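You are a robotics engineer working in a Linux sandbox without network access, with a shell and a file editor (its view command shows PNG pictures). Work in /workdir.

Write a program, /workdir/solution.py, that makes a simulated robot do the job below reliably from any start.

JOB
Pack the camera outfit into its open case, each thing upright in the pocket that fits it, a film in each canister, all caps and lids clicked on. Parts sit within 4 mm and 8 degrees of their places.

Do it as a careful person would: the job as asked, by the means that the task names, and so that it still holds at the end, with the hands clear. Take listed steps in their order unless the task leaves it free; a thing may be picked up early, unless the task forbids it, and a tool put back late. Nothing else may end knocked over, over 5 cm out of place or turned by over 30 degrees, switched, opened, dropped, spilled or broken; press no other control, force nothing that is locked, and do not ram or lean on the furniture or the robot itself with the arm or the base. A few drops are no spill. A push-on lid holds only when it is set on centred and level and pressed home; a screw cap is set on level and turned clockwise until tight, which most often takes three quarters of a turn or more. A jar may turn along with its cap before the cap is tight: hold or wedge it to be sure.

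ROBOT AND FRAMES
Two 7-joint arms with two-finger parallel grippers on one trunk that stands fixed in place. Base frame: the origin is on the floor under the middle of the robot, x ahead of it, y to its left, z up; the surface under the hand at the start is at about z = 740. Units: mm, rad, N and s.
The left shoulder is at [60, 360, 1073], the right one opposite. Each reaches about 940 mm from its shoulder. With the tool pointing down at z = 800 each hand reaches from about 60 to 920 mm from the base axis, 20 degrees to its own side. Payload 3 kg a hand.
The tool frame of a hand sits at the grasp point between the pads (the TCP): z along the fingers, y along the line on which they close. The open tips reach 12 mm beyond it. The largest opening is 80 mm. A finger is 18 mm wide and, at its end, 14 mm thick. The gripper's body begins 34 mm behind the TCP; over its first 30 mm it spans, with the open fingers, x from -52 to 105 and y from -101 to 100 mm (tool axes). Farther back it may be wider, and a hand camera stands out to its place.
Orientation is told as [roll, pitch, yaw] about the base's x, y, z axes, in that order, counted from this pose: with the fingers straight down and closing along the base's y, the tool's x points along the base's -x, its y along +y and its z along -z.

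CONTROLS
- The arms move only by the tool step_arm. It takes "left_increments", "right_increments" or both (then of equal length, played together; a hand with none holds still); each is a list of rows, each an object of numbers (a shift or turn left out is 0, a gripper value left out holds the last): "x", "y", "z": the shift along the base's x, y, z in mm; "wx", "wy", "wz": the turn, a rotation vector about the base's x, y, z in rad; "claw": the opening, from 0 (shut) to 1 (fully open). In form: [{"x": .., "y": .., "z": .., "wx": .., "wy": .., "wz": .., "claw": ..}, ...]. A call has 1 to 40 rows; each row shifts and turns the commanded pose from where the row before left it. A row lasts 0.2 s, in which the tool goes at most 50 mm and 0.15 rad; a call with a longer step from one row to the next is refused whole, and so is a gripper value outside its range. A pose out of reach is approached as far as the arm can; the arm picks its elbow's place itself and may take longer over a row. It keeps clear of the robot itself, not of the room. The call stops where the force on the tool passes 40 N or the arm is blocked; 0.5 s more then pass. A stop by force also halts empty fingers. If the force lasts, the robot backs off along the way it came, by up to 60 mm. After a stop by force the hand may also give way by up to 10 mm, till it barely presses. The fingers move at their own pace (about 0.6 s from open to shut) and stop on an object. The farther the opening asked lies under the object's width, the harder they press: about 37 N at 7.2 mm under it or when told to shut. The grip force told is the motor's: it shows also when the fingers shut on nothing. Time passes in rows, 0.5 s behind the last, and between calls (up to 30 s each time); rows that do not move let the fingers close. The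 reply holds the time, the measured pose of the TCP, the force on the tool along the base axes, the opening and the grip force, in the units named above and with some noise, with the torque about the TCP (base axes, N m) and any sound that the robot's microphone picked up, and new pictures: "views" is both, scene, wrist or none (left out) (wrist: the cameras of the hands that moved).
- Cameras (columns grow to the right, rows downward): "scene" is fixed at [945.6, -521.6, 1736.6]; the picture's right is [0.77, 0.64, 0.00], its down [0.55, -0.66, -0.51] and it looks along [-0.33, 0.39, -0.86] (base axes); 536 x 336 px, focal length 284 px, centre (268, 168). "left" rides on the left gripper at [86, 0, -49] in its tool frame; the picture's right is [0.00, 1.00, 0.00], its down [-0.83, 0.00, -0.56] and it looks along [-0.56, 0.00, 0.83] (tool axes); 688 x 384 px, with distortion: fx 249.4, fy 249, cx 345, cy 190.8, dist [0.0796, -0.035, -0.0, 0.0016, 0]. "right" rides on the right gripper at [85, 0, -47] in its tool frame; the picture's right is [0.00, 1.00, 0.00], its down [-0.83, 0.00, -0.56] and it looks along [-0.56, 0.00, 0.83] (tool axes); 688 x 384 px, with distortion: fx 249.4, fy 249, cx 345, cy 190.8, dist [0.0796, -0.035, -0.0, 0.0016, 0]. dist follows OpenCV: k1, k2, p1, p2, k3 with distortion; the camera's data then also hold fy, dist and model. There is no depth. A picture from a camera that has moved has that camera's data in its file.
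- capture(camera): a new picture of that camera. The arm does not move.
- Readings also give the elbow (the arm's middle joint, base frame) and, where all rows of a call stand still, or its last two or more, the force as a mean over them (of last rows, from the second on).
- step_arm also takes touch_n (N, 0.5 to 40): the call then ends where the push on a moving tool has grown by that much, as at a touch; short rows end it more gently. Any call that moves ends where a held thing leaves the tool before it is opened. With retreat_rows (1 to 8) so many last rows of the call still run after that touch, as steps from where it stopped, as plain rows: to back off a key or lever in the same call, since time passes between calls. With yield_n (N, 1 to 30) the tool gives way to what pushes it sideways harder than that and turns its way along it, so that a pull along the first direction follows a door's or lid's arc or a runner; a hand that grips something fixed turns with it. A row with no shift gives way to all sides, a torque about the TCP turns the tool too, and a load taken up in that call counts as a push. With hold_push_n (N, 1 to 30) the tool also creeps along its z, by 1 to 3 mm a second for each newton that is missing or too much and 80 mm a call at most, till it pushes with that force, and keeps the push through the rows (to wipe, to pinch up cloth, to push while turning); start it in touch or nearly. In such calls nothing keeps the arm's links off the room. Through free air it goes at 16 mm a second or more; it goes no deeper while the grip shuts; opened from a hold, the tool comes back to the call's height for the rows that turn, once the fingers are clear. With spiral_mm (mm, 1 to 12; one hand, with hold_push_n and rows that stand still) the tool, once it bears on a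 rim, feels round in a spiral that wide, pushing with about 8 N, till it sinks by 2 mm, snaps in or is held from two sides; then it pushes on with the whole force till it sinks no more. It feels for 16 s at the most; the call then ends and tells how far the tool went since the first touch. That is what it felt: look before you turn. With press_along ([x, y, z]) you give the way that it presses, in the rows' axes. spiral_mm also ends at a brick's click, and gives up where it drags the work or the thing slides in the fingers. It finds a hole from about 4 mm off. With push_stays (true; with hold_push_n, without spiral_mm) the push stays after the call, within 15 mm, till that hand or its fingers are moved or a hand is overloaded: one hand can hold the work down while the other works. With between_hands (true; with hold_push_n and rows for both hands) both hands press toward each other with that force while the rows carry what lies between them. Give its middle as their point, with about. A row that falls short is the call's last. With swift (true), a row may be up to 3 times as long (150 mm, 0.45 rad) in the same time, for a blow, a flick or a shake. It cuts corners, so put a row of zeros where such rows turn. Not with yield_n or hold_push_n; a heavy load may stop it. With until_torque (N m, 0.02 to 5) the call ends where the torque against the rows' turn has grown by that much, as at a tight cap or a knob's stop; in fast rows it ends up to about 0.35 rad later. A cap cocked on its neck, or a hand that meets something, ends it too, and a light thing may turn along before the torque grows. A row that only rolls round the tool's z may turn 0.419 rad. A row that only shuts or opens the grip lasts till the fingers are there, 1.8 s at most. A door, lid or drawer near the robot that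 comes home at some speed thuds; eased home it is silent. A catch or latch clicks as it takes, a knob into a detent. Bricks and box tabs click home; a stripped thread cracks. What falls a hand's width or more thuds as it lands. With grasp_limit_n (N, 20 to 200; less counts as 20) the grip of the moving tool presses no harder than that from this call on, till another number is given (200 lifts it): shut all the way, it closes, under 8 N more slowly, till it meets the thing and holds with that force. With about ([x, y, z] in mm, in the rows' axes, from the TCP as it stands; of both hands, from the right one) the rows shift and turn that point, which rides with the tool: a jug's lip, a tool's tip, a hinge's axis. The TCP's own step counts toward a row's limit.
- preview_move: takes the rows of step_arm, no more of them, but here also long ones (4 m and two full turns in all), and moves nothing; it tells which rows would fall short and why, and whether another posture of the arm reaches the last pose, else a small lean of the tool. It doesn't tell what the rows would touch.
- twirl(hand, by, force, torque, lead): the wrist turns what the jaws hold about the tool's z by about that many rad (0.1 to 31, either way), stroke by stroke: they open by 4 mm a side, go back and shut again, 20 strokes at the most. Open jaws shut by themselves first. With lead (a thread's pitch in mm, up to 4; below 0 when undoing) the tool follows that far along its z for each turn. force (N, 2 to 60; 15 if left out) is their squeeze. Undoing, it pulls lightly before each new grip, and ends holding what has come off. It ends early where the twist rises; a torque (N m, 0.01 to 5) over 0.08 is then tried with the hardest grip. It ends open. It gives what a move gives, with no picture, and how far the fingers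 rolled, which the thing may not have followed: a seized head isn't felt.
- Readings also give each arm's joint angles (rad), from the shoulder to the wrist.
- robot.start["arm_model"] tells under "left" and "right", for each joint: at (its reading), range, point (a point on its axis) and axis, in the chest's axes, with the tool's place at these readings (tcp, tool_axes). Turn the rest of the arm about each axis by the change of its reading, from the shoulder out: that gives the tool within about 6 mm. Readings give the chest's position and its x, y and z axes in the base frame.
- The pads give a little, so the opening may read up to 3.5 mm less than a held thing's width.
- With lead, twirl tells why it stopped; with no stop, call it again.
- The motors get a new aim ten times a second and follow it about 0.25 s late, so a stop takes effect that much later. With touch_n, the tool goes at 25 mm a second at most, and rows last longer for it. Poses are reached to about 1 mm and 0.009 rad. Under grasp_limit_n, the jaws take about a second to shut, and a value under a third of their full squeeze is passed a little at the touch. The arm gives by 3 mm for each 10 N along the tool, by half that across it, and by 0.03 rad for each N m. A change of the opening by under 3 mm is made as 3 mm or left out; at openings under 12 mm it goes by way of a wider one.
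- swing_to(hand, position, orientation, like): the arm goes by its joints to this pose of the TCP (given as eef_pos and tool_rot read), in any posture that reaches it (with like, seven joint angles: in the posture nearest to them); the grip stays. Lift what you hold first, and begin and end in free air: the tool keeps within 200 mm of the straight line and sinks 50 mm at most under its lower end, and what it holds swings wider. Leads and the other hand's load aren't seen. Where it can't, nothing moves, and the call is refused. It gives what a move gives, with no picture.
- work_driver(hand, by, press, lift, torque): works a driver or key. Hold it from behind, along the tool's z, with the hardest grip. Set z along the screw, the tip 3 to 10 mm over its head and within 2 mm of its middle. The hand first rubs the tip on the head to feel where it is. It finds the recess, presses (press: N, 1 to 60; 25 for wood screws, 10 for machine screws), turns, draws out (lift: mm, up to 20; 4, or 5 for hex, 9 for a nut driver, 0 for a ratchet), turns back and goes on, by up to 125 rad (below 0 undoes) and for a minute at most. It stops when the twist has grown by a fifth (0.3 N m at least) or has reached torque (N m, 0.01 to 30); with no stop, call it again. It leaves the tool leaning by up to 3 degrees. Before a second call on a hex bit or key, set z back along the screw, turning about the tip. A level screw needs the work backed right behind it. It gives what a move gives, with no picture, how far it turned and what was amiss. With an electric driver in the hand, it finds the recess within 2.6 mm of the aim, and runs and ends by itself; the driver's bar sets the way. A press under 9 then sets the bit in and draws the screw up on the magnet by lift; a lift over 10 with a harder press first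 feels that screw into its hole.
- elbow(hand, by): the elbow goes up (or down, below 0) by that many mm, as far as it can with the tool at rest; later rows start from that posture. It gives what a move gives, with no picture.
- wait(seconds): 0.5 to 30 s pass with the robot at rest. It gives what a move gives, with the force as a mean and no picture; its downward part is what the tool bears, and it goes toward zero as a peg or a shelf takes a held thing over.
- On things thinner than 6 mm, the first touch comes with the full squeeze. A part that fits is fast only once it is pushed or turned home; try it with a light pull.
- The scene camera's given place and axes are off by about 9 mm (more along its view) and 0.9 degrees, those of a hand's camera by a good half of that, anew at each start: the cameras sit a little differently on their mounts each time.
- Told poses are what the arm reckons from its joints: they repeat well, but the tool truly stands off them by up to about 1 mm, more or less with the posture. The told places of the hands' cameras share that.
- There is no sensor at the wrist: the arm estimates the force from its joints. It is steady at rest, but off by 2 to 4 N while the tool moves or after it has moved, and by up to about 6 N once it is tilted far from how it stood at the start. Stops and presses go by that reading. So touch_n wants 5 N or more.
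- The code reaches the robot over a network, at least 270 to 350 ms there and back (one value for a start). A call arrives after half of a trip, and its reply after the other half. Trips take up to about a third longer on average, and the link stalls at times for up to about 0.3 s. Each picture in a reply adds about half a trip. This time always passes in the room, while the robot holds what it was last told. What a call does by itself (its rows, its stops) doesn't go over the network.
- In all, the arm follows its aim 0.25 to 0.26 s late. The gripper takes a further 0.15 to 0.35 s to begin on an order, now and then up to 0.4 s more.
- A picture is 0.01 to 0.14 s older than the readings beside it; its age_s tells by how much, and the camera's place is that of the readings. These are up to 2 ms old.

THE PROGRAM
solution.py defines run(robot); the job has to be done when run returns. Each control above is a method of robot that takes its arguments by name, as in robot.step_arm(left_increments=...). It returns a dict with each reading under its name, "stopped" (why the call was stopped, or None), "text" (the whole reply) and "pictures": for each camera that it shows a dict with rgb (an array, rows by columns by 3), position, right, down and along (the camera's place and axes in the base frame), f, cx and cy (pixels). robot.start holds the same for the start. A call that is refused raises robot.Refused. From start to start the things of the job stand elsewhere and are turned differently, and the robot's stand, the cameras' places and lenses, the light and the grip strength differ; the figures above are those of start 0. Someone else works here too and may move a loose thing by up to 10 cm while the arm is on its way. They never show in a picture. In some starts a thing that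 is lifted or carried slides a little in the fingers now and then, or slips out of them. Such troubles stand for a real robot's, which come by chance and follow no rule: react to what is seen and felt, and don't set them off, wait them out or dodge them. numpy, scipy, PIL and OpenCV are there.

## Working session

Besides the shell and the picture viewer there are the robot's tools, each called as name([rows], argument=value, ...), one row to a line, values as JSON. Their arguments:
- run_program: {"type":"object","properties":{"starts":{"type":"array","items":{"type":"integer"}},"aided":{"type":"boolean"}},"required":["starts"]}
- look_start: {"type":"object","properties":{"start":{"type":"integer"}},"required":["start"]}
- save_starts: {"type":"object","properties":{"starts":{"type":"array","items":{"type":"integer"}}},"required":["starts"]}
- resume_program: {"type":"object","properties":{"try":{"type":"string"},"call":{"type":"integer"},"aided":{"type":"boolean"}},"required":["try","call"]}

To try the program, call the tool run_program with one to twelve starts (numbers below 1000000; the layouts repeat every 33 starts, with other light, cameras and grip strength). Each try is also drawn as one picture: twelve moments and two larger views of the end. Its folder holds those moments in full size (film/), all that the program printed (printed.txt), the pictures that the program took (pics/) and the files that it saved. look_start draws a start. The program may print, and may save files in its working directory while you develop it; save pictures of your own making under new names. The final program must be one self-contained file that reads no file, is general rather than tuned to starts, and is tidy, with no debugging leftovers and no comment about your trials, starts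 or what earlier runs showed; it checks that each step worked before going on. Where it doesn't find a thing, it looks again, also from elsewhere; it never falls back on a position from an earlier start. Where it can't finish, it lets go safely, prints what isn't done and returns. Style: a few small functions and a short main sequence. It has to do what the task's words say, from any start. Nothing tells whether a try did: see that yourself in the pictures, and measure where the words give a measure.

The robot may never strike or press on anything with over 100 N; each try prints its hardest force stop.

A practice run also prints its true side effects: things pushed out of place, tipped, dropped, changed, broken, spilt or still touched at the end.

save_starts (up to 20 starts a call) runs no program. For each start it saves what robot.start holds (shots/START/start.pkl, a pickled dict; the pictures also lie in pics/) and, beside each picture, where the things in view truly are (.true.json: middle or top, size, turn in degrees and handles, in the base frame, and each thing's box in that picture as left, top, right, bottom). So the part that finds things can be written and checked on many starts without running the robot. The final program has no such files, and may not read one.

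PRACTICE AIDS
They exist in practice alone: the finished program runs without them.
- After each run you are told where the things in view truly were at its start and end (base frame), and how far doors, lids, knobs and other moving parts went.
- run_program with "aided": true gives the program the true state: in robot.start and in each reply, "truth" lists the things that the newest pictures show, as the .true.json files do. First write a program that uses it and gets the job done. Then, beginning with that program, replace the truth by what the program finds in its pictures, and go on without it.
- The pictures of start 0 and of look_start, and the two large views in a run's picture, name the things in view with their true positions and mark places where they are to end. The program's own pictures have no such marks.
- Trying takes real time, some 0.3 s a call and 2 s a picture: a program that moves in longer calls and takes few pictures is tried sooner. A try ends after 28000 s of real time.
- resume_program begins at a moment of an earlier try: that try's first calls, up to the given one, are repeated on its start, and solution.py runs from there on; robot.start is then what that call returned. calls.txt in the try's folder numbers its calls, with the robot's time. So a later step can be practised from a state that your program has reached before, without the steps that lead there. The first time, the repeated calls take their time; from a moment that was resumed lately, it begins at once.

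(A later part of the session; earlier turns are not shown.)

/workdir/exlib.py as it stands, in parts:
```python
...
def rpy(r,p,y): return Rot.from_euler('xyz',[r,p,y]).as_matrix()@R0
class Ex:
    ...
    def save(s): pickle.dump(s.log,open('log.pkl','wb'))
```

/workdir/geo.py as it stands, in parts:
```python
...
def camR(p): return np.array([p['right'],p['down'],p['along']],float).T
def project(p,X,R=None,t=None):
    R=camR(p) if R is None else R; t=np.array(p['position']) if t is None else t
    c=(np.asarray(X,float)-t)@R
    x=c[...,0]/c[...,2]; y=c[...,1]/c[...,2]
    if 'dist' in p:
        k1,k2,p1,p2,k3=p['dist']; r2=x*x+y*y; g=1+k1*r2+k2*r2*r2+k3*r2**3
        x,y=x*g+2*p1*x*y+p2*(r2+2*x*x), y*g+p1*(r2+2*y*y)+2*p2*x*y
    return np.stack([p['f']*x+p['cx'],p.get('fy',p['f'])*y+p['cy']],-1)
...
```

```bash
cd /workdir; ls runs/004_start0 runs/004_start0/pics | head -30; head -90 runs/004_start0/printed.txt; head runs/004_start0/calls.txt; cat > sheet.py <<'E'
import sys,pickle,numpy as np,cv2
def sheet(ims,out,cols=3,scale=1.0,labels=None):
    ims=[cv2.resize(np.ascontiguousarray(i[:,:,::-1]),None,fx=scale,fy=scale,interpolation=cv2.INTER_CUBIC if scale>1 else cv2.INTER_AREA) for i in ims]
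    H=max(i.shape[0] for i in ims);W=max(i.shape[1] for i in ims)
    ims=[cv2.copyMakeBorder(i,0,H-i.shape[0],0,W-i.shape[1],0) for i in ims]
    for k,i in enumerate(ims): cv2.putText(i,str(labels[k] if labels else k),(5,20),0,0.6,(0,255,255),1)
    while len(ims)%cols: ims.append(np.zeros_like(ims[0]))
    cv2.imwrite(out,np.vstack([np.hstack(ims[i:i+cols]) for i in range(0,len(ims),cols)]))
E
python3 - <<'E'
from sheet import *
L=pickle.load(open('runs/004_start0/log.pkl','rb'))
sheet([d['pictures'][d['hand']]['rgb'] for d in L[1:13]],'view/a.png',labels=list(range(1,13)),scale=0.9)
sheet([d['pictures'][d['hand']]['rgb'] for d in L[15:27]],'view/b.png',labels=list(range(15,27)),scale=0.9)
sheet([d['pictures'][d['hand']]['rgb'] for d in L[41:53]],'view/c.png',labels=list(range(41,53)),scale=0.9)
print(L[5].keys())
print([t['name'] for t in L[47]['truth']])
E
```

```text
runs/004_start0:
calls.txt
film
film.png
log.pkl
pics
printed.txt
solution.py

runs/004_start0/pics:
000_left.json
000_left.png
000_right.json
000_right.png
000_scene.json
000_scene.png
002_left.json
002_left.png
002_scene.json
002_scene.png
003_left.json
003_left.png
003_scene.json
003_scene.png
004_left.json
004_left.png
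004_scene.json
004_scene.png
005_left.json
005_left.png
['Refused', 'start']
 right t 1.5 err [-0.3 -0.7 -0.2] [ 0.11 -0.17  0.  ] F [-0.8, -1.4, -0.7] w 80.0 None
time_s: 1.5
left_eef_pos: [535.1, 132.0, 1054.1]
left_tool_rot: [0.0, 0.0, -0.002]
left_wrist_force: [0.1, -0.2, 0.0]
left_moment: [0.1, -0.04, 0.02]
left_width: 80.0
left_finger_force: 0.0
left_joint angles: [0.356, -0.044, 0.091, 2.166, 0.005, 1.019, 0.442]
left_elbow: [121.9, 328.7, 1392.0]
right_eef_pos: [449.7, -420.7, 1049.8]
right_tool_rot: [0.002, -0.003, 0.0]
right_wrist_force: [-0.8, -1.4, -0.7]
right_moment: [0.43, -0.11, -0.03]
right_width: 80.0
right_finger_force: 0.0
right_joint angles: [-0.079, -0.449, -0.073, 2.585, -0.035, 1.002, -0.127]
right_elbow: [-3.0, -361.0, 1393.0]
right joints allow a turn about the tool's z of: [3.142, -4.363]
chest position: [0.0, -0.1, 1073.1]
chest axes: [[1.0, 0.0, 0.0], [0.0, 1.0, 0.0], [0.0, 0.0, 1.0]]
case left t 3.7 err [ 0.2 -0.3 -0.1] [ 0.    0.   -0.11] F [-0.7, -2.1, 2.3] w 80.0 None
case left t 5.6 err [-0.1  0.6  0.7] [ 0.    0.   -0.11] F [-0.3, 0.1, 2.0] w 80.0 None
case left t 7.7 err [-0.1 -0.4 -0.7] [-0.11 -0.11  0.29] F [0.1, 0.7, 2.6] w 80.0 None
case left t 10.4 err [-0.3  0.6  0.2] [ 0.11  0.11 -0.17] F [-1.8, -1.8, 1.8] w 80.0 None
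case left t 12.5 err [0.2 0.2 0.4] [-0.11  0.   -0.11] F [-0.1, -0.7, 0.1] w 80.0 None
case left t 15.8 err [-0.5  0.  -0.8] [-0.11  0.04  0.11] F [0.2, -0.7, 1.6] w 80.0 None
case left t 19.1 err [0.5 0.  0.5] [ 0.   -0.11  0.17] F [0.9, -0.5, 1.3] w 80.0 None
case left t 22.4 err [-0.3 -0.4 -0.6] [ 0.12 -0.32 -0.23] F [-0.2, -1.0, 2.2] w 80.0 None
case left t 25.9 err [-0.2  0.3  0.9] [-0.26  0.23  0.01] F [-0.1, -0.3, 1.0] w 80.0 None
case left t 28.8 err [-0.6  0.3 -0.5] [-0.25 -0.17  0.09] F [-0.4, 0.2, 1.3] w 80.0 None
case left t 31.3 err [ 0.6 -0.4  0.1] [ 0.11 -0.11  0.  ] F [-0.8, -0.5, 3.4] w 80.0 None
case left t 34.2 err [-0.7  0.5  0.2] [ 0.17 -0.11 -0.11] F [0.6, -0.8, 1.8] w 80.0 None
case left t 36.5 err [ 0.3 -0.2 -0.1] [-0.    0.17  0.11] F [0.2, -0.9, 1.0] w 80.0 None
time_s: 36.5
left_eef_pos: [620.3, -20.2, 1049.9]
left_tool_rot: [0.0, 0.003, 0.002]
left_wrist_force: [0.2, -0.9, 1.0]
left_mean force: [0.23, -0.77, 1.15]
left_moment: [0.21, -0.04, -0.01]
left_width: 80.0
left_finger_force: 0.0
left_joint angles: [0.499, 0.419, 0.115, 1.548, -0.049, 1.18, 0.627]
left_elbow: [233.9, 254.1, 1329.2]
right_eef_pos: [450.2, -420.0, 1050.0]
right_tool_rot: [0.0, 0.0, 0.0]
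right_wrist_force: [-0.9, 0.1, -0.5]
right_mean force: [-0.8, 0.03, -0.33]
right_moment: [0.01, -0.11, 0.28]
right_width: 80.0
right_finger_force: 0.1
right_joint angles: [-0.079, -0.445, -0.072, 2.583, -0.037, 1.004, -0.124]
right_elbow: [-1.8, -361.0, 1394.0]
left joints allow a turn about the tool's z of: [4.712, -1.571]
chest position: [-0.1, -0.1, 1073.1]
chest axes: [[1.0, 0.0, 0.0], [0.0, 1.0, 0.0], [0.0, 0.0, 1.0]]
obj left t 39.9 err [-0.2  0.4  0.5] [-0.11  0.17  0.11] F [0.6, -1.1, 0.7] w 80.0 None
obj left t 42.0 err [-0.4  0.  -0.8] [-0.11 -0.29  0.11] F [-0.1, 0.4, 1.7] w 80.0 None
obj left t 45.4 err [0.  0.  0.6] [-0.03 -0.17 -0.23] F [-0.4, -1.2, -0.3] w 80.0 None
obj left t 50.7 err [0.1 0.1 0.7] [-0.07 -0.25  0.  ] F [1.0, -1.1, 1.5] w 80.0 None
obj left t 54.3 err [-0.2  0.4 -0.4] [-0.1   0.29  0.06] F [-0.2, -0.7, -0.2] w 80.0 None
obj left t 56.5 err [ 0.5 -0.6 -0.3] [ 0.11 -0.17  0.11] F [-0.3, -1.1, 2.0] w 80.0 None
obj left t 60.1 err [ 0.4  0.8 -0.4] [ 0.11  0.02 -0.29] F [0.9, 0.3, 1.5] w 80.0 None
obj left t 63.6 err [0.6 0.8 0.5] [-0.11 -0.    0.23] F [-0.4, -1.5, 1.1] w 80.0 None
obj left t 65.6 err [-0.2 -0.7  0. ] [ 0.   -0.11  0.11] F [0.0, -0.5, 2.2] w 80.0 None
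obj left t 67.9 err [-0.4 -0.3 -0.1] [0.17 0.   0.11] F [0.6, -0.9, 1.6] w 80.0 None
obj left t 69.7 err [ 0.1  0.2 -0.3] [-0.11  0.29 -0.4 ] F [0.6, 0.0, 2.3] w 80.0 None
obj left t 72.0 err [0.1 0.2 0.3] [ 0.06 -0.11 -0.11] F [0.4, 1.7, 1.1] w 80.0 None
obj left t 74.8 err [-0.2 -0.1 -0.2] [ 0.11 -0.11  0.29] F [-1.4, -3.3, 0.8] w 80.0 None
obj left t 78.1 err [-0.7  0.4 -0.2] [-0.16  0.14 -0.11] F [-0.2, 1.0, 2.1] w 80.0 None
obj left t 81.5 err [ 0.8 -0.1  0.1] [-0.23  0.11 -0.11] F [0.8, -0.5, 0.5] w 80.0 None
case right t 85.2 err [ 0.5 -0.6  0. ] [0. 0. 0.] F [-0.9, -1.5, -0.3] w 80.0 None
case right t 87.2 err [ 0.  -0.2 -0.6] [0. 0. 0.] F [-0.5, 0.1, 0.4] w 80.0 None
case right t 89.1 err [-0.1  0.   0.2] [0. 0. 0.] F [-0.5, -0.5, -0.6] w 80.0 None
case right t 91.7 err [-0.4 -0.2  0.3] [0. 0. 0.] F [-0.5, -0.4, 0.2] w 80.0 None
case right t 93.6 err [-0.2 -0.3 -0.2] [0. 0. 0.] F [-1.1, -0.6, 0.6] w 80.0 None
case right t 96.8 err [ 0.5 -0.1  0.7] [-0.21  0.08  0.06] F [0.0, 0.7, 0.4] w 80.0 None
case right t 99.9 err [-0.5  0.2 -0.4] [ 0.11 -0.11 -0.17] F [-1.1, 0.4, -0.4] w 80.0 None
case right t 103.0 err [ 0.8  0.2 -0.3] [-0.04 -0.2   0.23] F [-1.0, -1.9, 1.0] w 80.0 None
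case right t 106.4 err [-0.5 -0.9 -0.2] [-0.21  0.   -0.3 ] F [-1.3, -1.8, 0.0] w 80.0 None
case right t 109.1 err [ 0.6  0.7 -0.8] [-0.25 -0.06  0.26] F [-0.9, 0.7, -0.6] w 80.0 None
case right t 111.4 err [-0.2  0.4  0.4] [ 0.   -0.   -0.29] F [-1.5, -0.1, 0.0] w 80.0 None
case right t 114.2 err [-0.1 -0.1  0.1] [0.06 0.   0.11] F [-1.1, -0.8, 0.8] w 80.0 None
case right t 116.3 err [-0.7 -0.9  0. ] [-0.23  0.11 -0.11] F [-0.7, 0.2, -0.4] w 80.0 None
obj right t 119.3 err [0.6 0.6 0.2] [-0.11  0.11  0.  ] F [-2.3, 0.2, -0.3] w 80.0 None
obj right t 121.6 err [-0.3  0.3  0.2] [0.11 0.   0.  ] F [-0.4, 0.1, 0.8] w 80.0 None
obj right t 123.4 err [-0.3 -0.7  0.3] [0.11 0.   0.  ] F [0.1, -0.5, -0.1] w 80.0 None
obj right t 125.5 err [ 0.5  0.  -0.7] [ 0.11 -0.   -0.11] F [-0.4, -0.2, 0.6] w 80.0 None
obj right t 127.5 err [0.6 0.2 0.1] [-0.37  0.11  0.02] F [-0.9, 0.4, -0.6] w 80.0 None
1 1.5 s step_arm
2 3.7 s step_arm
3 5.6 s step_arm
4 7.7 s step_arm
5 10.4 s step_arm
6 12.5 s step_arm
7 15.8 s step_arm
8 19.1 s step_arm
9 22.4 s step_arm
10 25.9 s step_arm
dict_keys(['stopped', 'text', 'time_s', 'left_eef_pos', 'left_tool_rot', 'left_wrist_force', 'left_mean force', 'left_moment', 'left_width', 'left_finger_force', 'left_joint angles', 'left_elbow', 'right_eef_pos', 'right_tool_rot', 'right_wrist_force', 'right_mean force', 'right_moment', 'right_width', 'right_finger_force', 'right_joint angles', 'right_elbow', "left joints allow a turn about the tool's z of", 'chest position', 'chest axes', 'truth', 'pictures', 'tag', 'hand'])
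['film camera', 'light meter', 'flash unit', 'short lens', 'medium lens', 'long lens', 'film canister', 'film roll', 'film canister', 'film roll', 'film canister', 'film roll', 'small lens cap', 'medium lens cap', 'large lens cap', 'canister lid']
```

View /workdir/view/a.png

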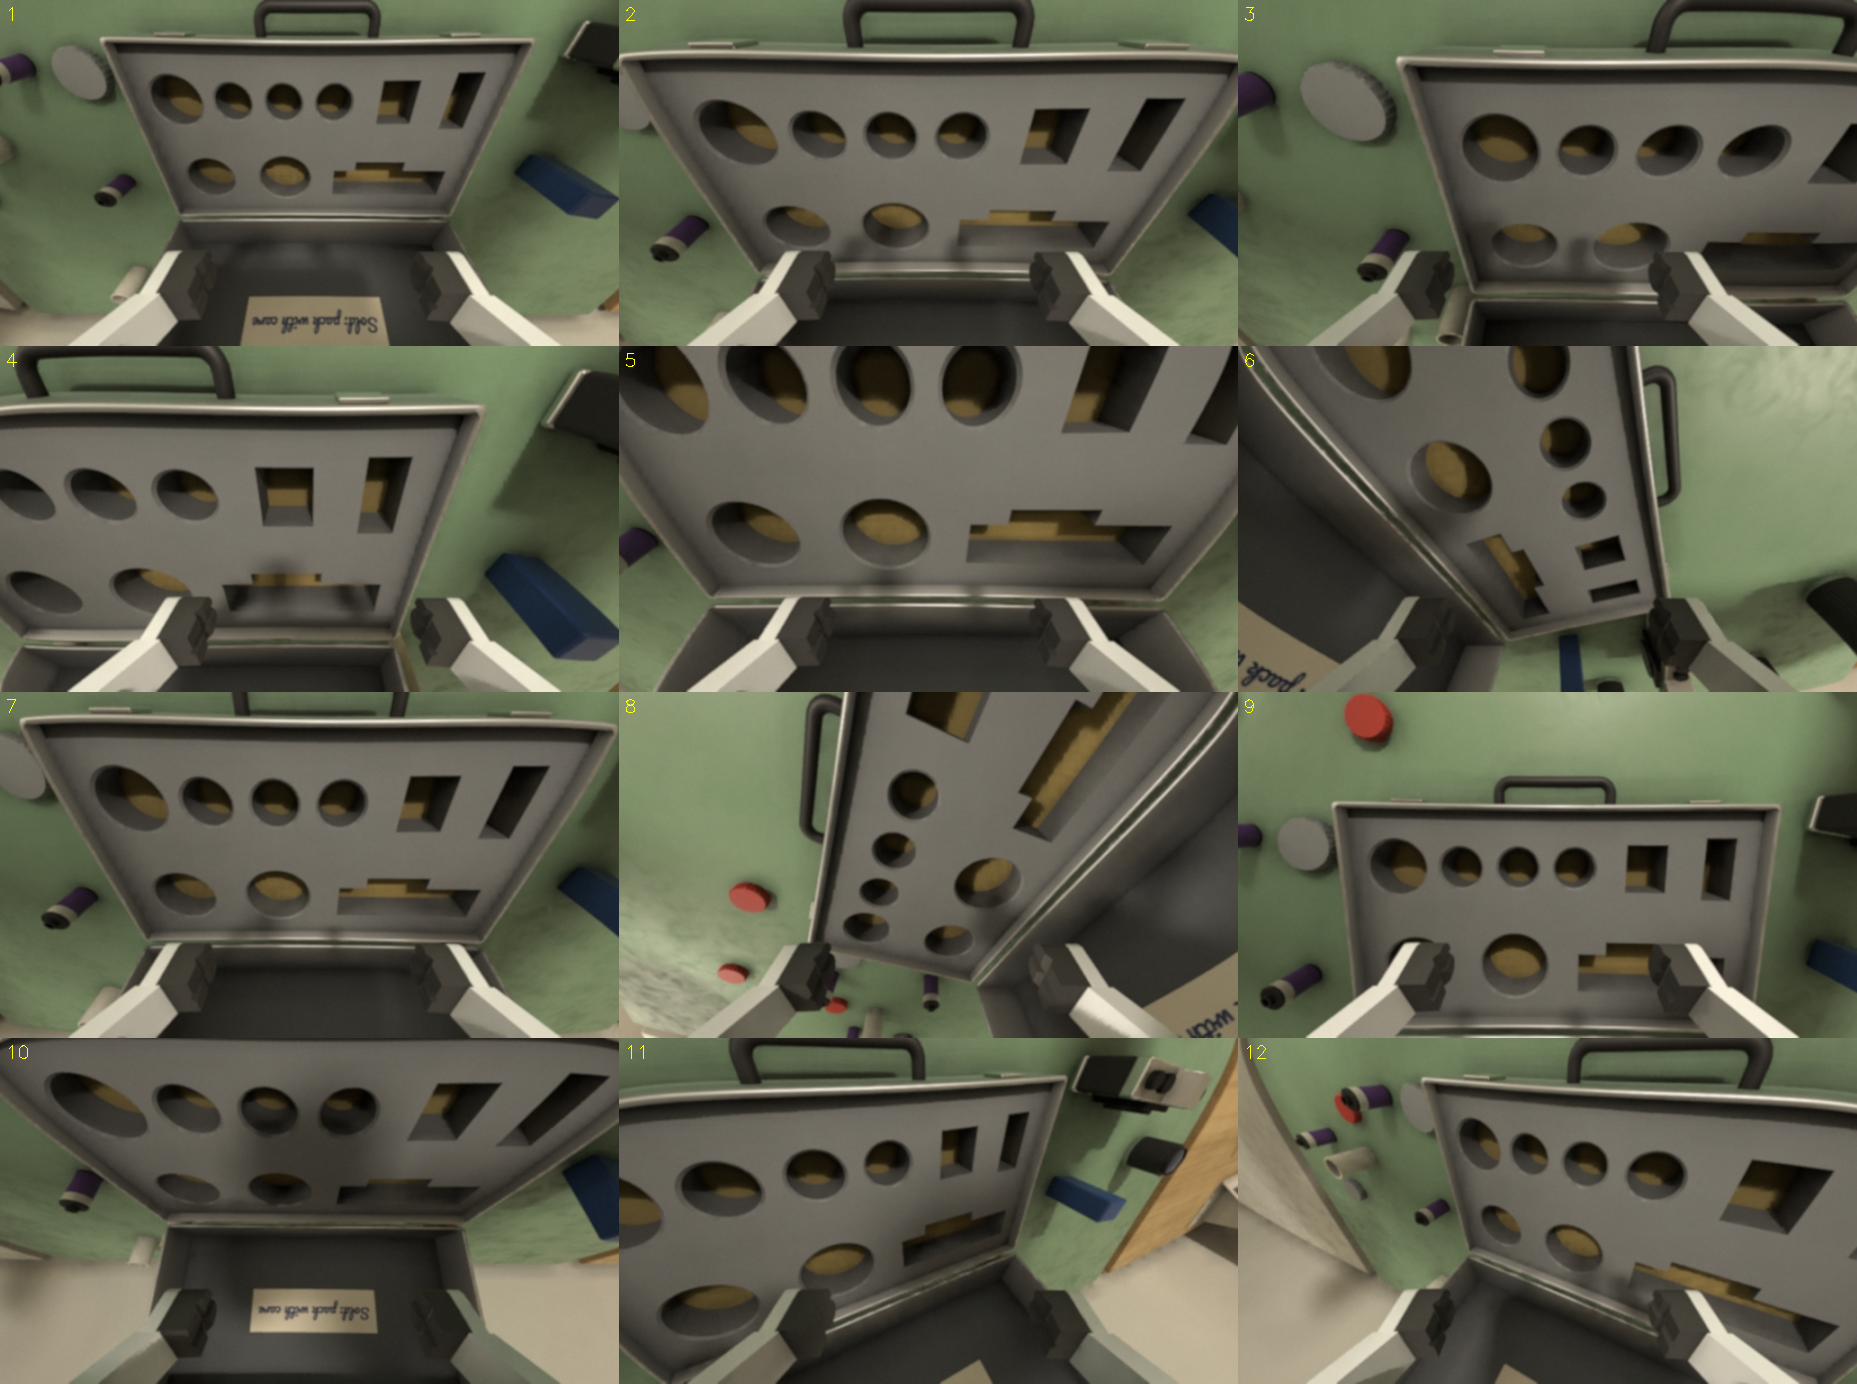

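View /workdir/view/b.png

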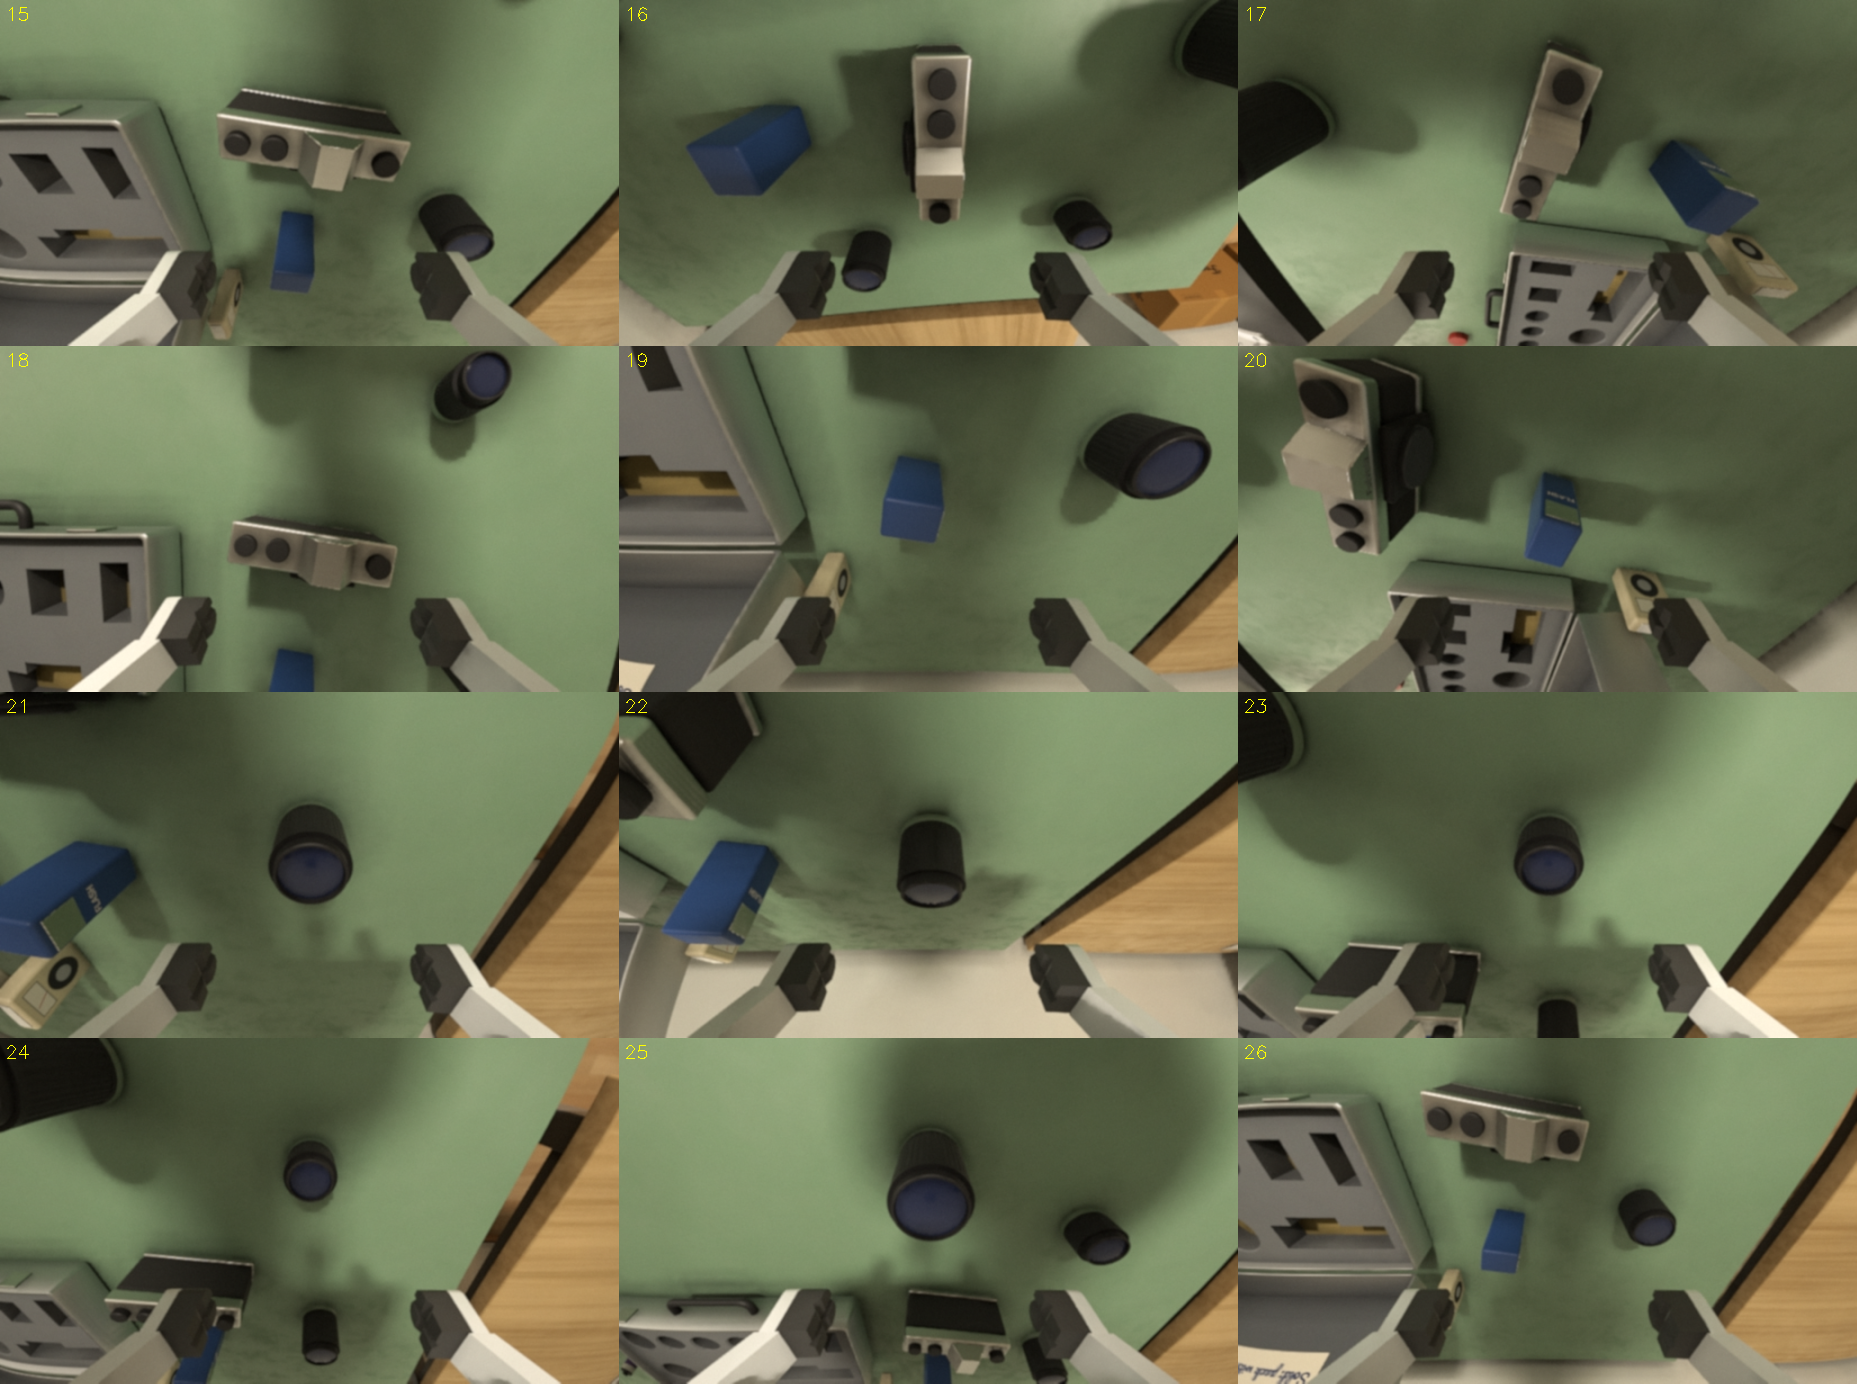

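View /workdir/view/c.png

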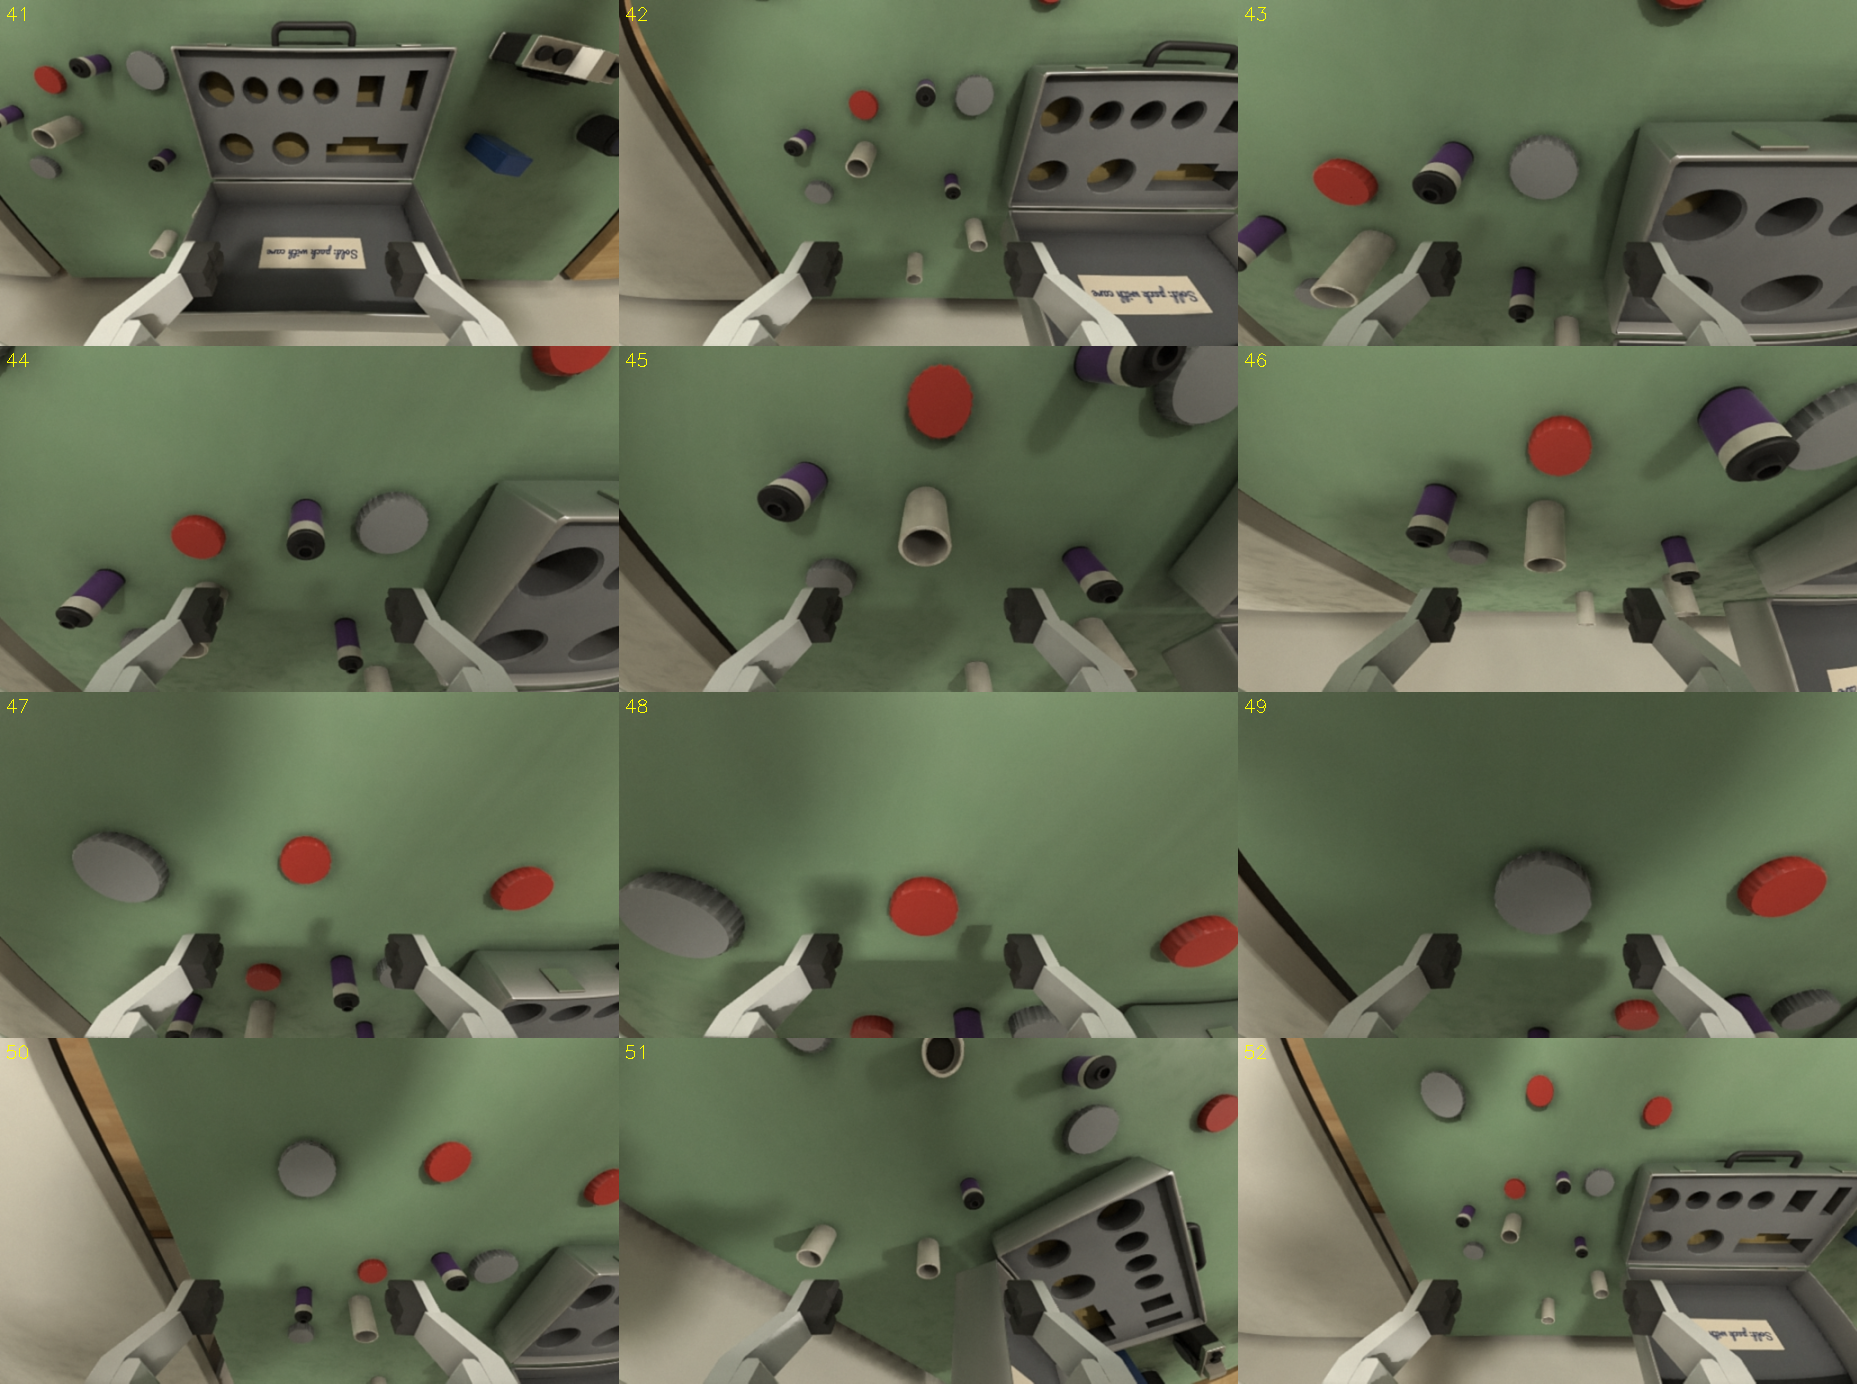

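```bash
cd /workdir; python3 - <<'E'
from sheet import *
L=pickle.load(open('runs/004_start0/log.pkl','rb'))
def crop(i,x0,x1,y0,y1): return np.clip(L[i]['pictures'][L[i]['hand']]['rgb'][y0:y1,x0:x1]*1.5,0,255).astype(np.uint8)
sheet([crop(31,120,480,40,220),crop(33,220,580,0,280)[80:260],crop(32,230,590,80,260),crop(37,100,460,80,260)],'view/a.png',cols=2,scale=2.6)
from geo import *
from exlib import *
for d in L[1:45:4]:
    h=d['hand'];p=d['pictures'][h]
    R=rpy(*d[h+'_tool_rot']);t=np.array(d[h+'_eef_pos'])
    print(h,(R.T@(p['position']-t)).round(2),(R.T@camR(p)).round(4).tolist())
E
```

```text
left [ 86.1   -0.67 -48.9 ] [[-0.001, -0.8281, -0.5605], [1.0, -0.0008, -0.0005], [-0.0001, -0.5605, 0.8281]]
left [ 86.2   -0.87 -48.5 ] [[0.0003, -0.828, -0.5607], [1.0, 0.0001, 0.0005], [-0.0003, -0.5607, 0.828]]
left [ 86.2   -0.86 -48.95] [[0.0005, -0.8278, -0.561], [1.0, 0.0005, 0.0001], [0.0002, -0.561, 0.8278]]
left [ 86.15  -0.73 -48.94] [[-0.0003, -0.8276, -0.5613], [1.0, 0.0003, -0.0009], [0.0009, -0.5613, 0.8276]]
left [ 86.14  -0.86 -48.98] [[-0.0002, -0.8273, -0.5617], [1.0, 0.0014, -0.0025], [0.0029, -0.5616, 0.8273]]
left [ 86.3   -1.15 -48.9 ] [[-0.0018, -0.828, -0.5607], [1.0, -0.0019, -0.0005], [-0.0006, -0.5607, 0.828]]
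left [ 86.3   -1.02 -48.57] [[-0.0009, -0.8279, -0.5607], [1.0, -0.0008, -0.0003], [-0.0002, -0.5607, 0.8279]]
right [ 84.5  -0.2 -47.5] [[-0.0013, -0.8278, -0.561], [1.0, -0.0009, -0.0009], [0.0003, -0.561, 0.8278]]
right [ 84.3  -0.4 -47.8] [[-0.001, -0.8278, -0.561], [1.0, -0.0011, -0.0003], [-0.0004, -0.561, 0.8278]]
right [ 84.1   -0.38 -47.88] [[-0.0, -0.8283, -0.5602], [1.0, -0.0001, 0.0001], [-0.0002, -0.5602, 0.8283]]
right [ 84.4   -0.36 -48.13] [[0.0005, -0.8284, -0.5602], [1.0, 0.0006, -0.0001], [0.0003, -0.5602, 0.8284]]
```

View /workdir/view/a.png

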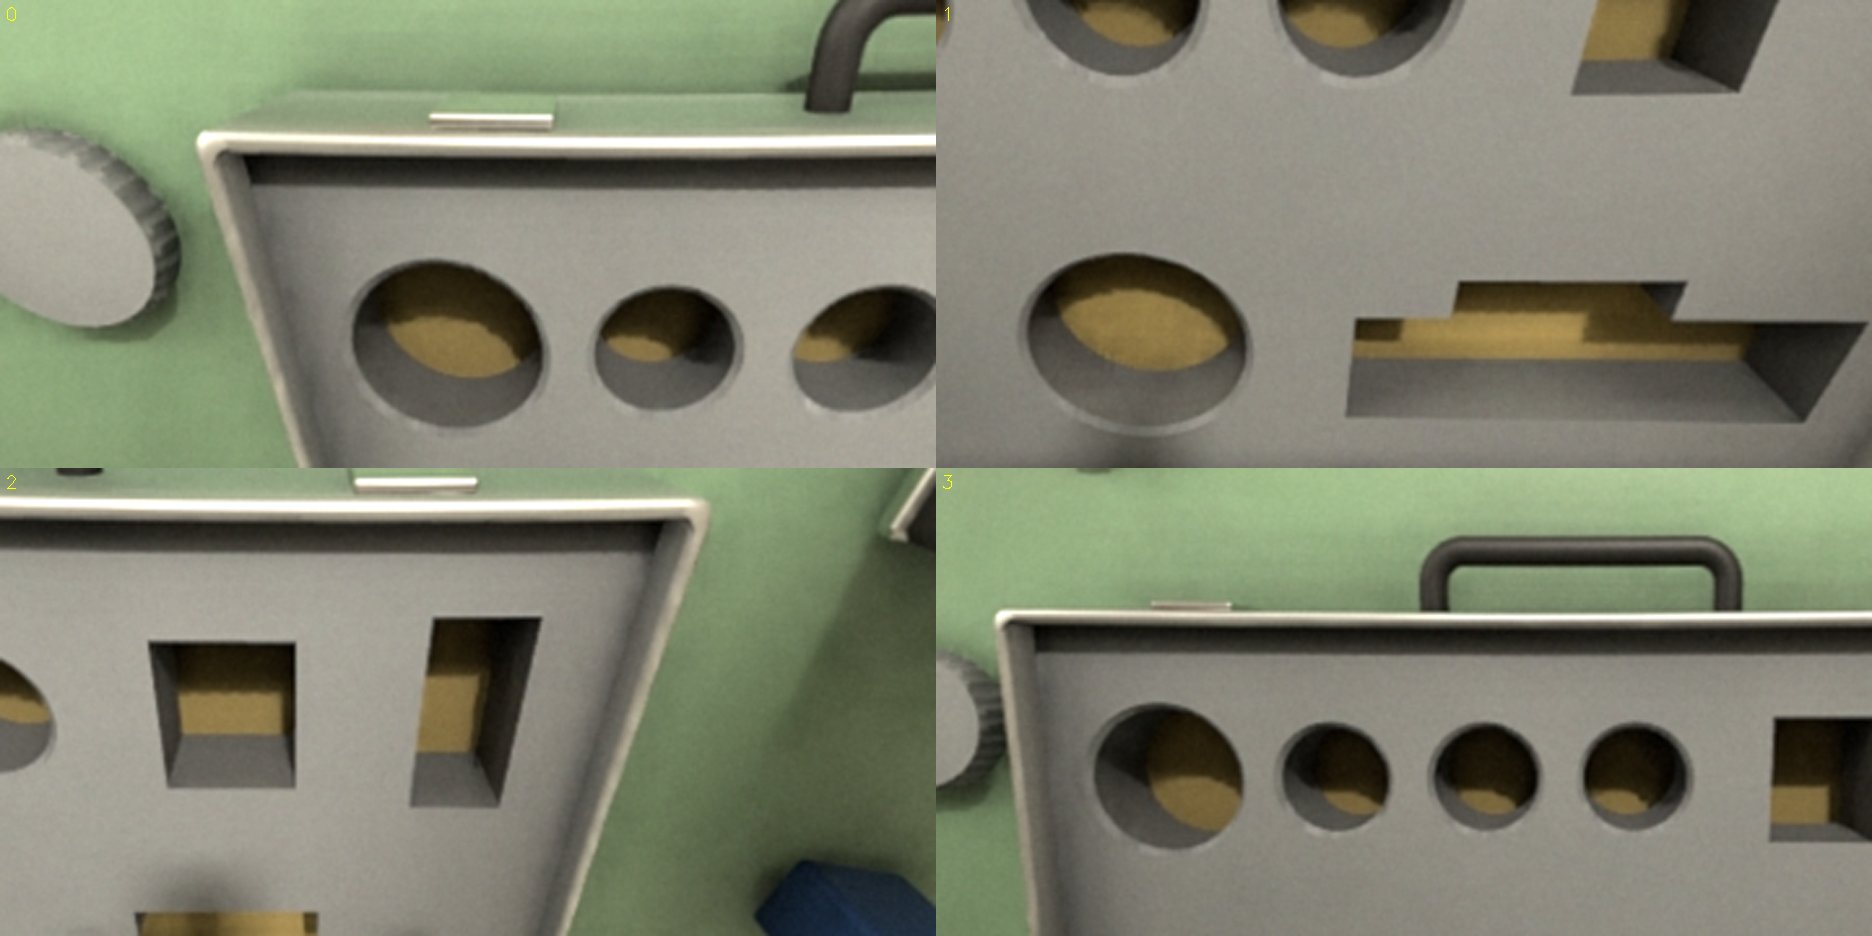

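```bash
cd /workdir; cat > ba.py <<'E'
from geo import *
from exlib import rpy
from sheet import sheet
from scipy.optimize import least_squares
from scipy.spatial.transform import Rotation as Rot
from scipy import ndimage as ndi
import sys
L=pickle.load(open('runs/004_start0/log.pkl','rb'))
views=[d for d in L if d['tag']=='case']
# geometry parameters
names=['z','ch','camx0','camx1','camy0','camy1','nx','ny0','ny1','mx0','mx1','my0','my1','fx0','fx1','fy0','fy1']
g0=[773,1.5,697,732,0,134,685,26,83,587,641,110,134,593,635,42,77]
circ=[(706,-61,30.5),(705,-153,27.5),(613,-3,18),(613,-56,18),(613,-108,18),(612,-164,24)]
x0=np.r_[np.zeros(12),g0,np.ravel(circ),0,np.zeros(10)].astype(float)
def model(x):
    g=dict(zip(names,x[12:29])); z=g['z']; C=x[29:47].reshape(6,3); yaw=x[47]
    P=[];N=[];kind=[]
    def poly(pts):
        pts=np.array(pts)
        for a,b,n in zip(pts,np.roll(pts,-1,0),cnt[len(kindp)]):
            t=(np.arange(n)+1.0)/(n+1); d=(b-a)/np.linalg.norm(b-a)
            for u in t: P.append([*(a+(b-a)*u),z]); N.append([d[1],-d[0],0]); kind.append(0)
        kindp.append(1)
    kindp=[]; cnt=[[8,26,8,7,2,11,2,4],[11,4,11,4],[9,7,9,7]]
    poly([(g['camx0'],g['camy0']),(g['camx1'],g['camy0']),(g['camx1'],g['camy1']),(g['camx0'],g['camy1']),(g['camx0'],g['ny1']),(g['nx'],g['ny1']),(g['nx'],g['ny0']),(g['camx0'],g['ny0'])])
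    for k in 'mf': poly([(g[k+'x0'],g[k+'y0']),(g[k+'x1'],g[k+'y0']),(g[k+'x1'],g[k+'y1']),(g[k+'x0'],g[k+'y1'])])
    for cx,cy,r in C:
        for a in np.arange(32)*np.pi/16: P.append([cx+r*np.cos(a),cy+r*np.sin(a),z-g['ch']]); N.append([np.cos(a),np.sin(a),0]); kind.append(1)
    P=np.array(P);N=np.array(N);Rz=Rot.from_rotvec([0,0,yaw]).as_matrix();c=np.array([660,0,0])
    return (P-c)@Rz.T+c,N@Rz.T,np.array(kind)
def cam(d,x):
    h=d['hand'];k=0 if h=='left' else 6;p=dict(d['pictures'][h]);R=camR(p)
    i=x[48:53] if h=='left' else x[53:58]
    p['f']+=i[0];p['fy']+=i[0];p['cx']+=i[1];p['cy']+=i[2];p['dist']=p['dist']+np.array([i[3],i[4],0,0,0])*0.01
    return p,R@Rot.from_rotvec(x[k+3:k+6]*0.01).as_matrix(),p['position']+R@x[k:k+3]
def match(d,x,rad):
    p,R,t=cam(d,x);P,N,kind=model(x)
    T=np.cross([0,0,1],N);uv=project(p,P,R,t);tt=project(p,P+T*.5,R,t)-uv;nn=project(p,P+N*.5,R,t)-uv
    n=np.c_[tt[:,1],-tt[:,0]];n/=np.linalg.norm(n,axis=1)[:,None];n*=np.sign((n*nn).sum(1))[:,None]
    c=(P-t)@R
    ok=(c[:,2]>20)&(np.hypot(c[:,0],c[:,1])/c[:,2]<1.45)&(uv[:,0]>8)&(uv[:,0]<680)&(uv[:,1]>6)&(uv[:,1]<378)
    ok&=~((uv[:,1]>260)&(np.abs(uv[:,0]-345)>70))
    if 'gr' not in d:
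        im=np.log(p['rgb'][:,:,2].astype(np.float32)+12); d['gr']=cv2.GaussianBlur(im,(0,0),0.7)
        im=p['rgb'][:,:,2].astype(np.float32)/60; d['gr']=cv2.GaussianBlur(im,(0,0),0.7)
    s=np.arange(-rad,rad+.01,.25)
    q=(uv[:,None]+n[:,None]*s[None,:,None])
    prof=ndi.map_coordinates(d['gr'],[q[...,1],q[...,0]],order=3,mode='nearest')
    gr=np.gradient(prof,axis=1)*4;j=gr[:,1:-1].argmax(1)+1;i=np.arange(len(j))
    a,b,c_=gr[i,j-1],gr[i,j],gr[i,j+1];off=np.clip(.5*(a-c_)/np.minimum(a-2*b+c_,-1e-9),-1,1)
    ok&=(b>0.03)&(j>1)&(j<len(s)-2)
    # round rims: only where the chamfer's lower edge is what is seen
    v=t-P;v/=np.linalg.norm(v,axis=1)[:,None]
    ok&=(kind==0)|((v*N).sum(1)<v[:,2]*0.7)
    return ok,uv+n*(s[j]+off*.25)[:,None],n
def res(x,M):
    P,_,_=model(x);out=[]
    for d,(ok,q,n) in zip(views,M):
        p,R,t=cam(d,x);out.append(((project(p,P[ok],R,t)-q[ok])*n[ok]).sum(1))
    return out
def solve(x,free,rad,fs):
    M=[match(d,x,rad) for d in views]
    def f(y):
        z=x.copy();z[free]=y;return np.concatenate(res(z,M))
    r=least_squares(f,x[free],loss='cauchy',f_scale=fs,max_nfev=12);x=x.copy();x[free]=r.x
    print(rad,len(r.fun),np.median(np.abs(r.fun)).round(3),x[:13].round(2))
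    return x,M
if __name__=='__main__':
    x=x0.copy(); np.set_printoptions(suppress=True,linewidth=160)
    for rad in (14,12,9,7): x,M=solve(x,np.arange(13),rad,rad/4)
    for rad in (6,5,4,3,2.5): x,M=solve(x,np.arange(48),rad,rad/6)
    print(dict(zip(names,x[12:29].round(2))),x[29:47].reshape(6,3).round(2),x[47])
    print([np.median(np.abs(r)).round(2) for r in res(x,M)])
    np.save('x_a.npy',x)
    for rad in (3,2.5): x,M=solve(x,np.arange(58),rad,rad/6)
    print(dict(zip(names,x[12:29].round(2))),x[29:47].reshape(6,3).round(2),x[47],x[48:].round(2))
    print([np.median(np.abs(r)).round(2) for r in res(x,M)])
    ims=[]
    for d,(ok,q,n) in list(zip(views,M))[::3]:
        p,R,t=cam(d,x);im=p['rgb'].copy();uv=project(p,model(x)[0],R,t)
        for a in uv[ok]: cv2.circle(im,tuple(np.round(a).astype(int)),1,(255,0,0),-1)
        ims.append(im)
    sheet(ims,'view/a.png',scale=.9)
E
time python3 ba.py
```

```text
14 5877 1.737 [ -5.93   6.29   3.59   0.44  -0.1   -0.14  -3.61   2.4  -14.02   0.64   0.04  -0.43 777.17]
12 6469 1.495 [ -7.39   6.23   5.15   0.04   0.13  -0.27  -4.29   3.55 -15.91   0.8    0.09  -0.35 778.71]
9 6277 1.439 [ -7.47   6.33   5.11   0.02   0.12  -0.28  -4.44   3.6  -16.13   0.76   0.12  -0.32 778.93]
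7 6098 1.381 [ -7.54   6.41   4.94   0.01   0.14  -0.25  -4.44   3.6  -16.3    0.72   0.1   -0.3  779.09]
6 5941 0.263 [ -1.37   2.86   6.9    0.13   0.55  -0.49   1.38   0.08 -14.16   0.8    0.57  -0.42 780.38]
5 6621 0.249 [ -0.26   1.85   6.57   0.22   0.49  -0.43   2.63  -0.9  -14.46   0.88   0.49  -0.34 779.96]
4 6621 0.246 [ -0.23   1.83   6.58   0.22   0.48  -0.42   2.67  -0.92 -14.46   0.87   0.48  -0.33 779.95]
3 6574 0.234 [ -0.12   1.89   6.63   0.2    0.48  -0.42   2.74  -0.87 -14.44   0.85   0.48  -0.32 779.99]
2.5 6515 0.227 [ -0.03   1.93   6.67   0.19   0.48  -0.42   2.81  -0.84 -14.42   0.84   0.49  -0.32 780.01]
{'z': np.float64(780.01), 'ch': np.float64(2.27), 'camx0': np.float64(688.63), 'camx1': np.float64(724.53), 'camy0': np.float64(7.72), 'camy1': np.float64(137.77), 'nx': np.float64(676.59), 'ny0': np.float64(32.81), 'ny1': np.float64(88.68), 'mx0': np.float64(581.61), 'mx1': np.float64(635.46), 'my0': np.float64(112.86), 'my1': np.float64(136.75), 'fx0': np.float64(587.6), 'fx1': np.float64(629.53), 'fy0': np.float64(47.77), 'fy1': np.float64(81.72)} [[ 700.46  -51.28   30.22]
 [ 700.61 -140.17   27.13]
 [ 608.4     2.75   17.67]
 [ 608.53  -47.24   17.62]
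 [ 608.63  -97.24   17.61]
 [ 608.67 -151.18   23.61]] -0.0020224952326034808
[np.float64(0.21), np.float64(0.25), np.float64(0.23), np.float64(0.2), np.float64(0.17), np.float64(0.58), np.float64(0.18), np.float64(0.82), np.float64(0.27), np.float64(0.24), np.float64(0.27), np.float64(0.36), np.float64(0.27), np.float64(0.12), np.float64(0.25), np.float64(0.16), np.float64(0.15), np.float64(0.19), np.float64(0.39), np.float64(0.24), np.float64(0.23), np.float64(0.27), np.float64(0.24), np.float64(0.14), np.float64(0.18), np.float64(0.15)]
3 6543 0.222 [ -0.35   1.76   6.77   0.64   0.4   -0.43   2.46  -1.   -14.93   1.21   0.37  -0.33 779.94]
2.5 6526 0.216 [ -0.36   1.76   6.78   0.64   0.4   -0.43   2.46  -1.02 -14.92   1.22   0.37  -0.33 779.93]
{'z': np.float64(779.93), 'ch': np.float64(2.17), 'camx0': np.float64(688.52), 'camx1': np.float64(724.4), 'camy0': np.float64(7.59), 'camy1': np.float64(137.46), 'nx': np.float64(676.5), 'ny0': np.float64(32.63), 'ny1': np.float64(88.44), 'mx0': np.float64(581.43), 'mx1': np.float64(635.34), 'my0': np.float64(112.67), 'my1': np.float64(136.54), 'fx0': np.float64(587.4), 'fx1': np.float64(629.4), 'fy0': np.float64(47.57), 'fy1': np.float64(81.53)} [[ 700.33  -51.38   30.2 ]
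 [ 700.55 -140.28   27.08]
 [ 608.29    2.53   17.64]
 [ 608.36  -47.48   17.66]
 [ 608.46  -97.53   17.65]
 [ 608.53 -151.5    23.64]] -0.002435297480765839 [-0.23 -0.39 -1.26 -0.    0.04  0.7  -0.52 -1.1  -0.05  0.03]
[np.float64(0.18), np.float64(0.23), np.float64(0.2), np.float64(0.22), np.float64(0.16), np.float64(0.44), np.float64(0.17), np.float64(0.63), np.float64(0.25), np.float64(0.21), np.float64(0.23), np.float64(0.28), np.float64(0.25), np.float64(0.13), np.float64(0.23), np.float64(0.15), np.float64(0.17), np.float64(0.17), np.float64(0.54), np.float64(0.25), np.float64(0.35), np.float64(0.26), np.float64(0.23), np.float64(0.17), np.float64(0.22), np.float64(0.11)]
real	0m17.082s
user	0m24.293s
sys	0m0.356s
```

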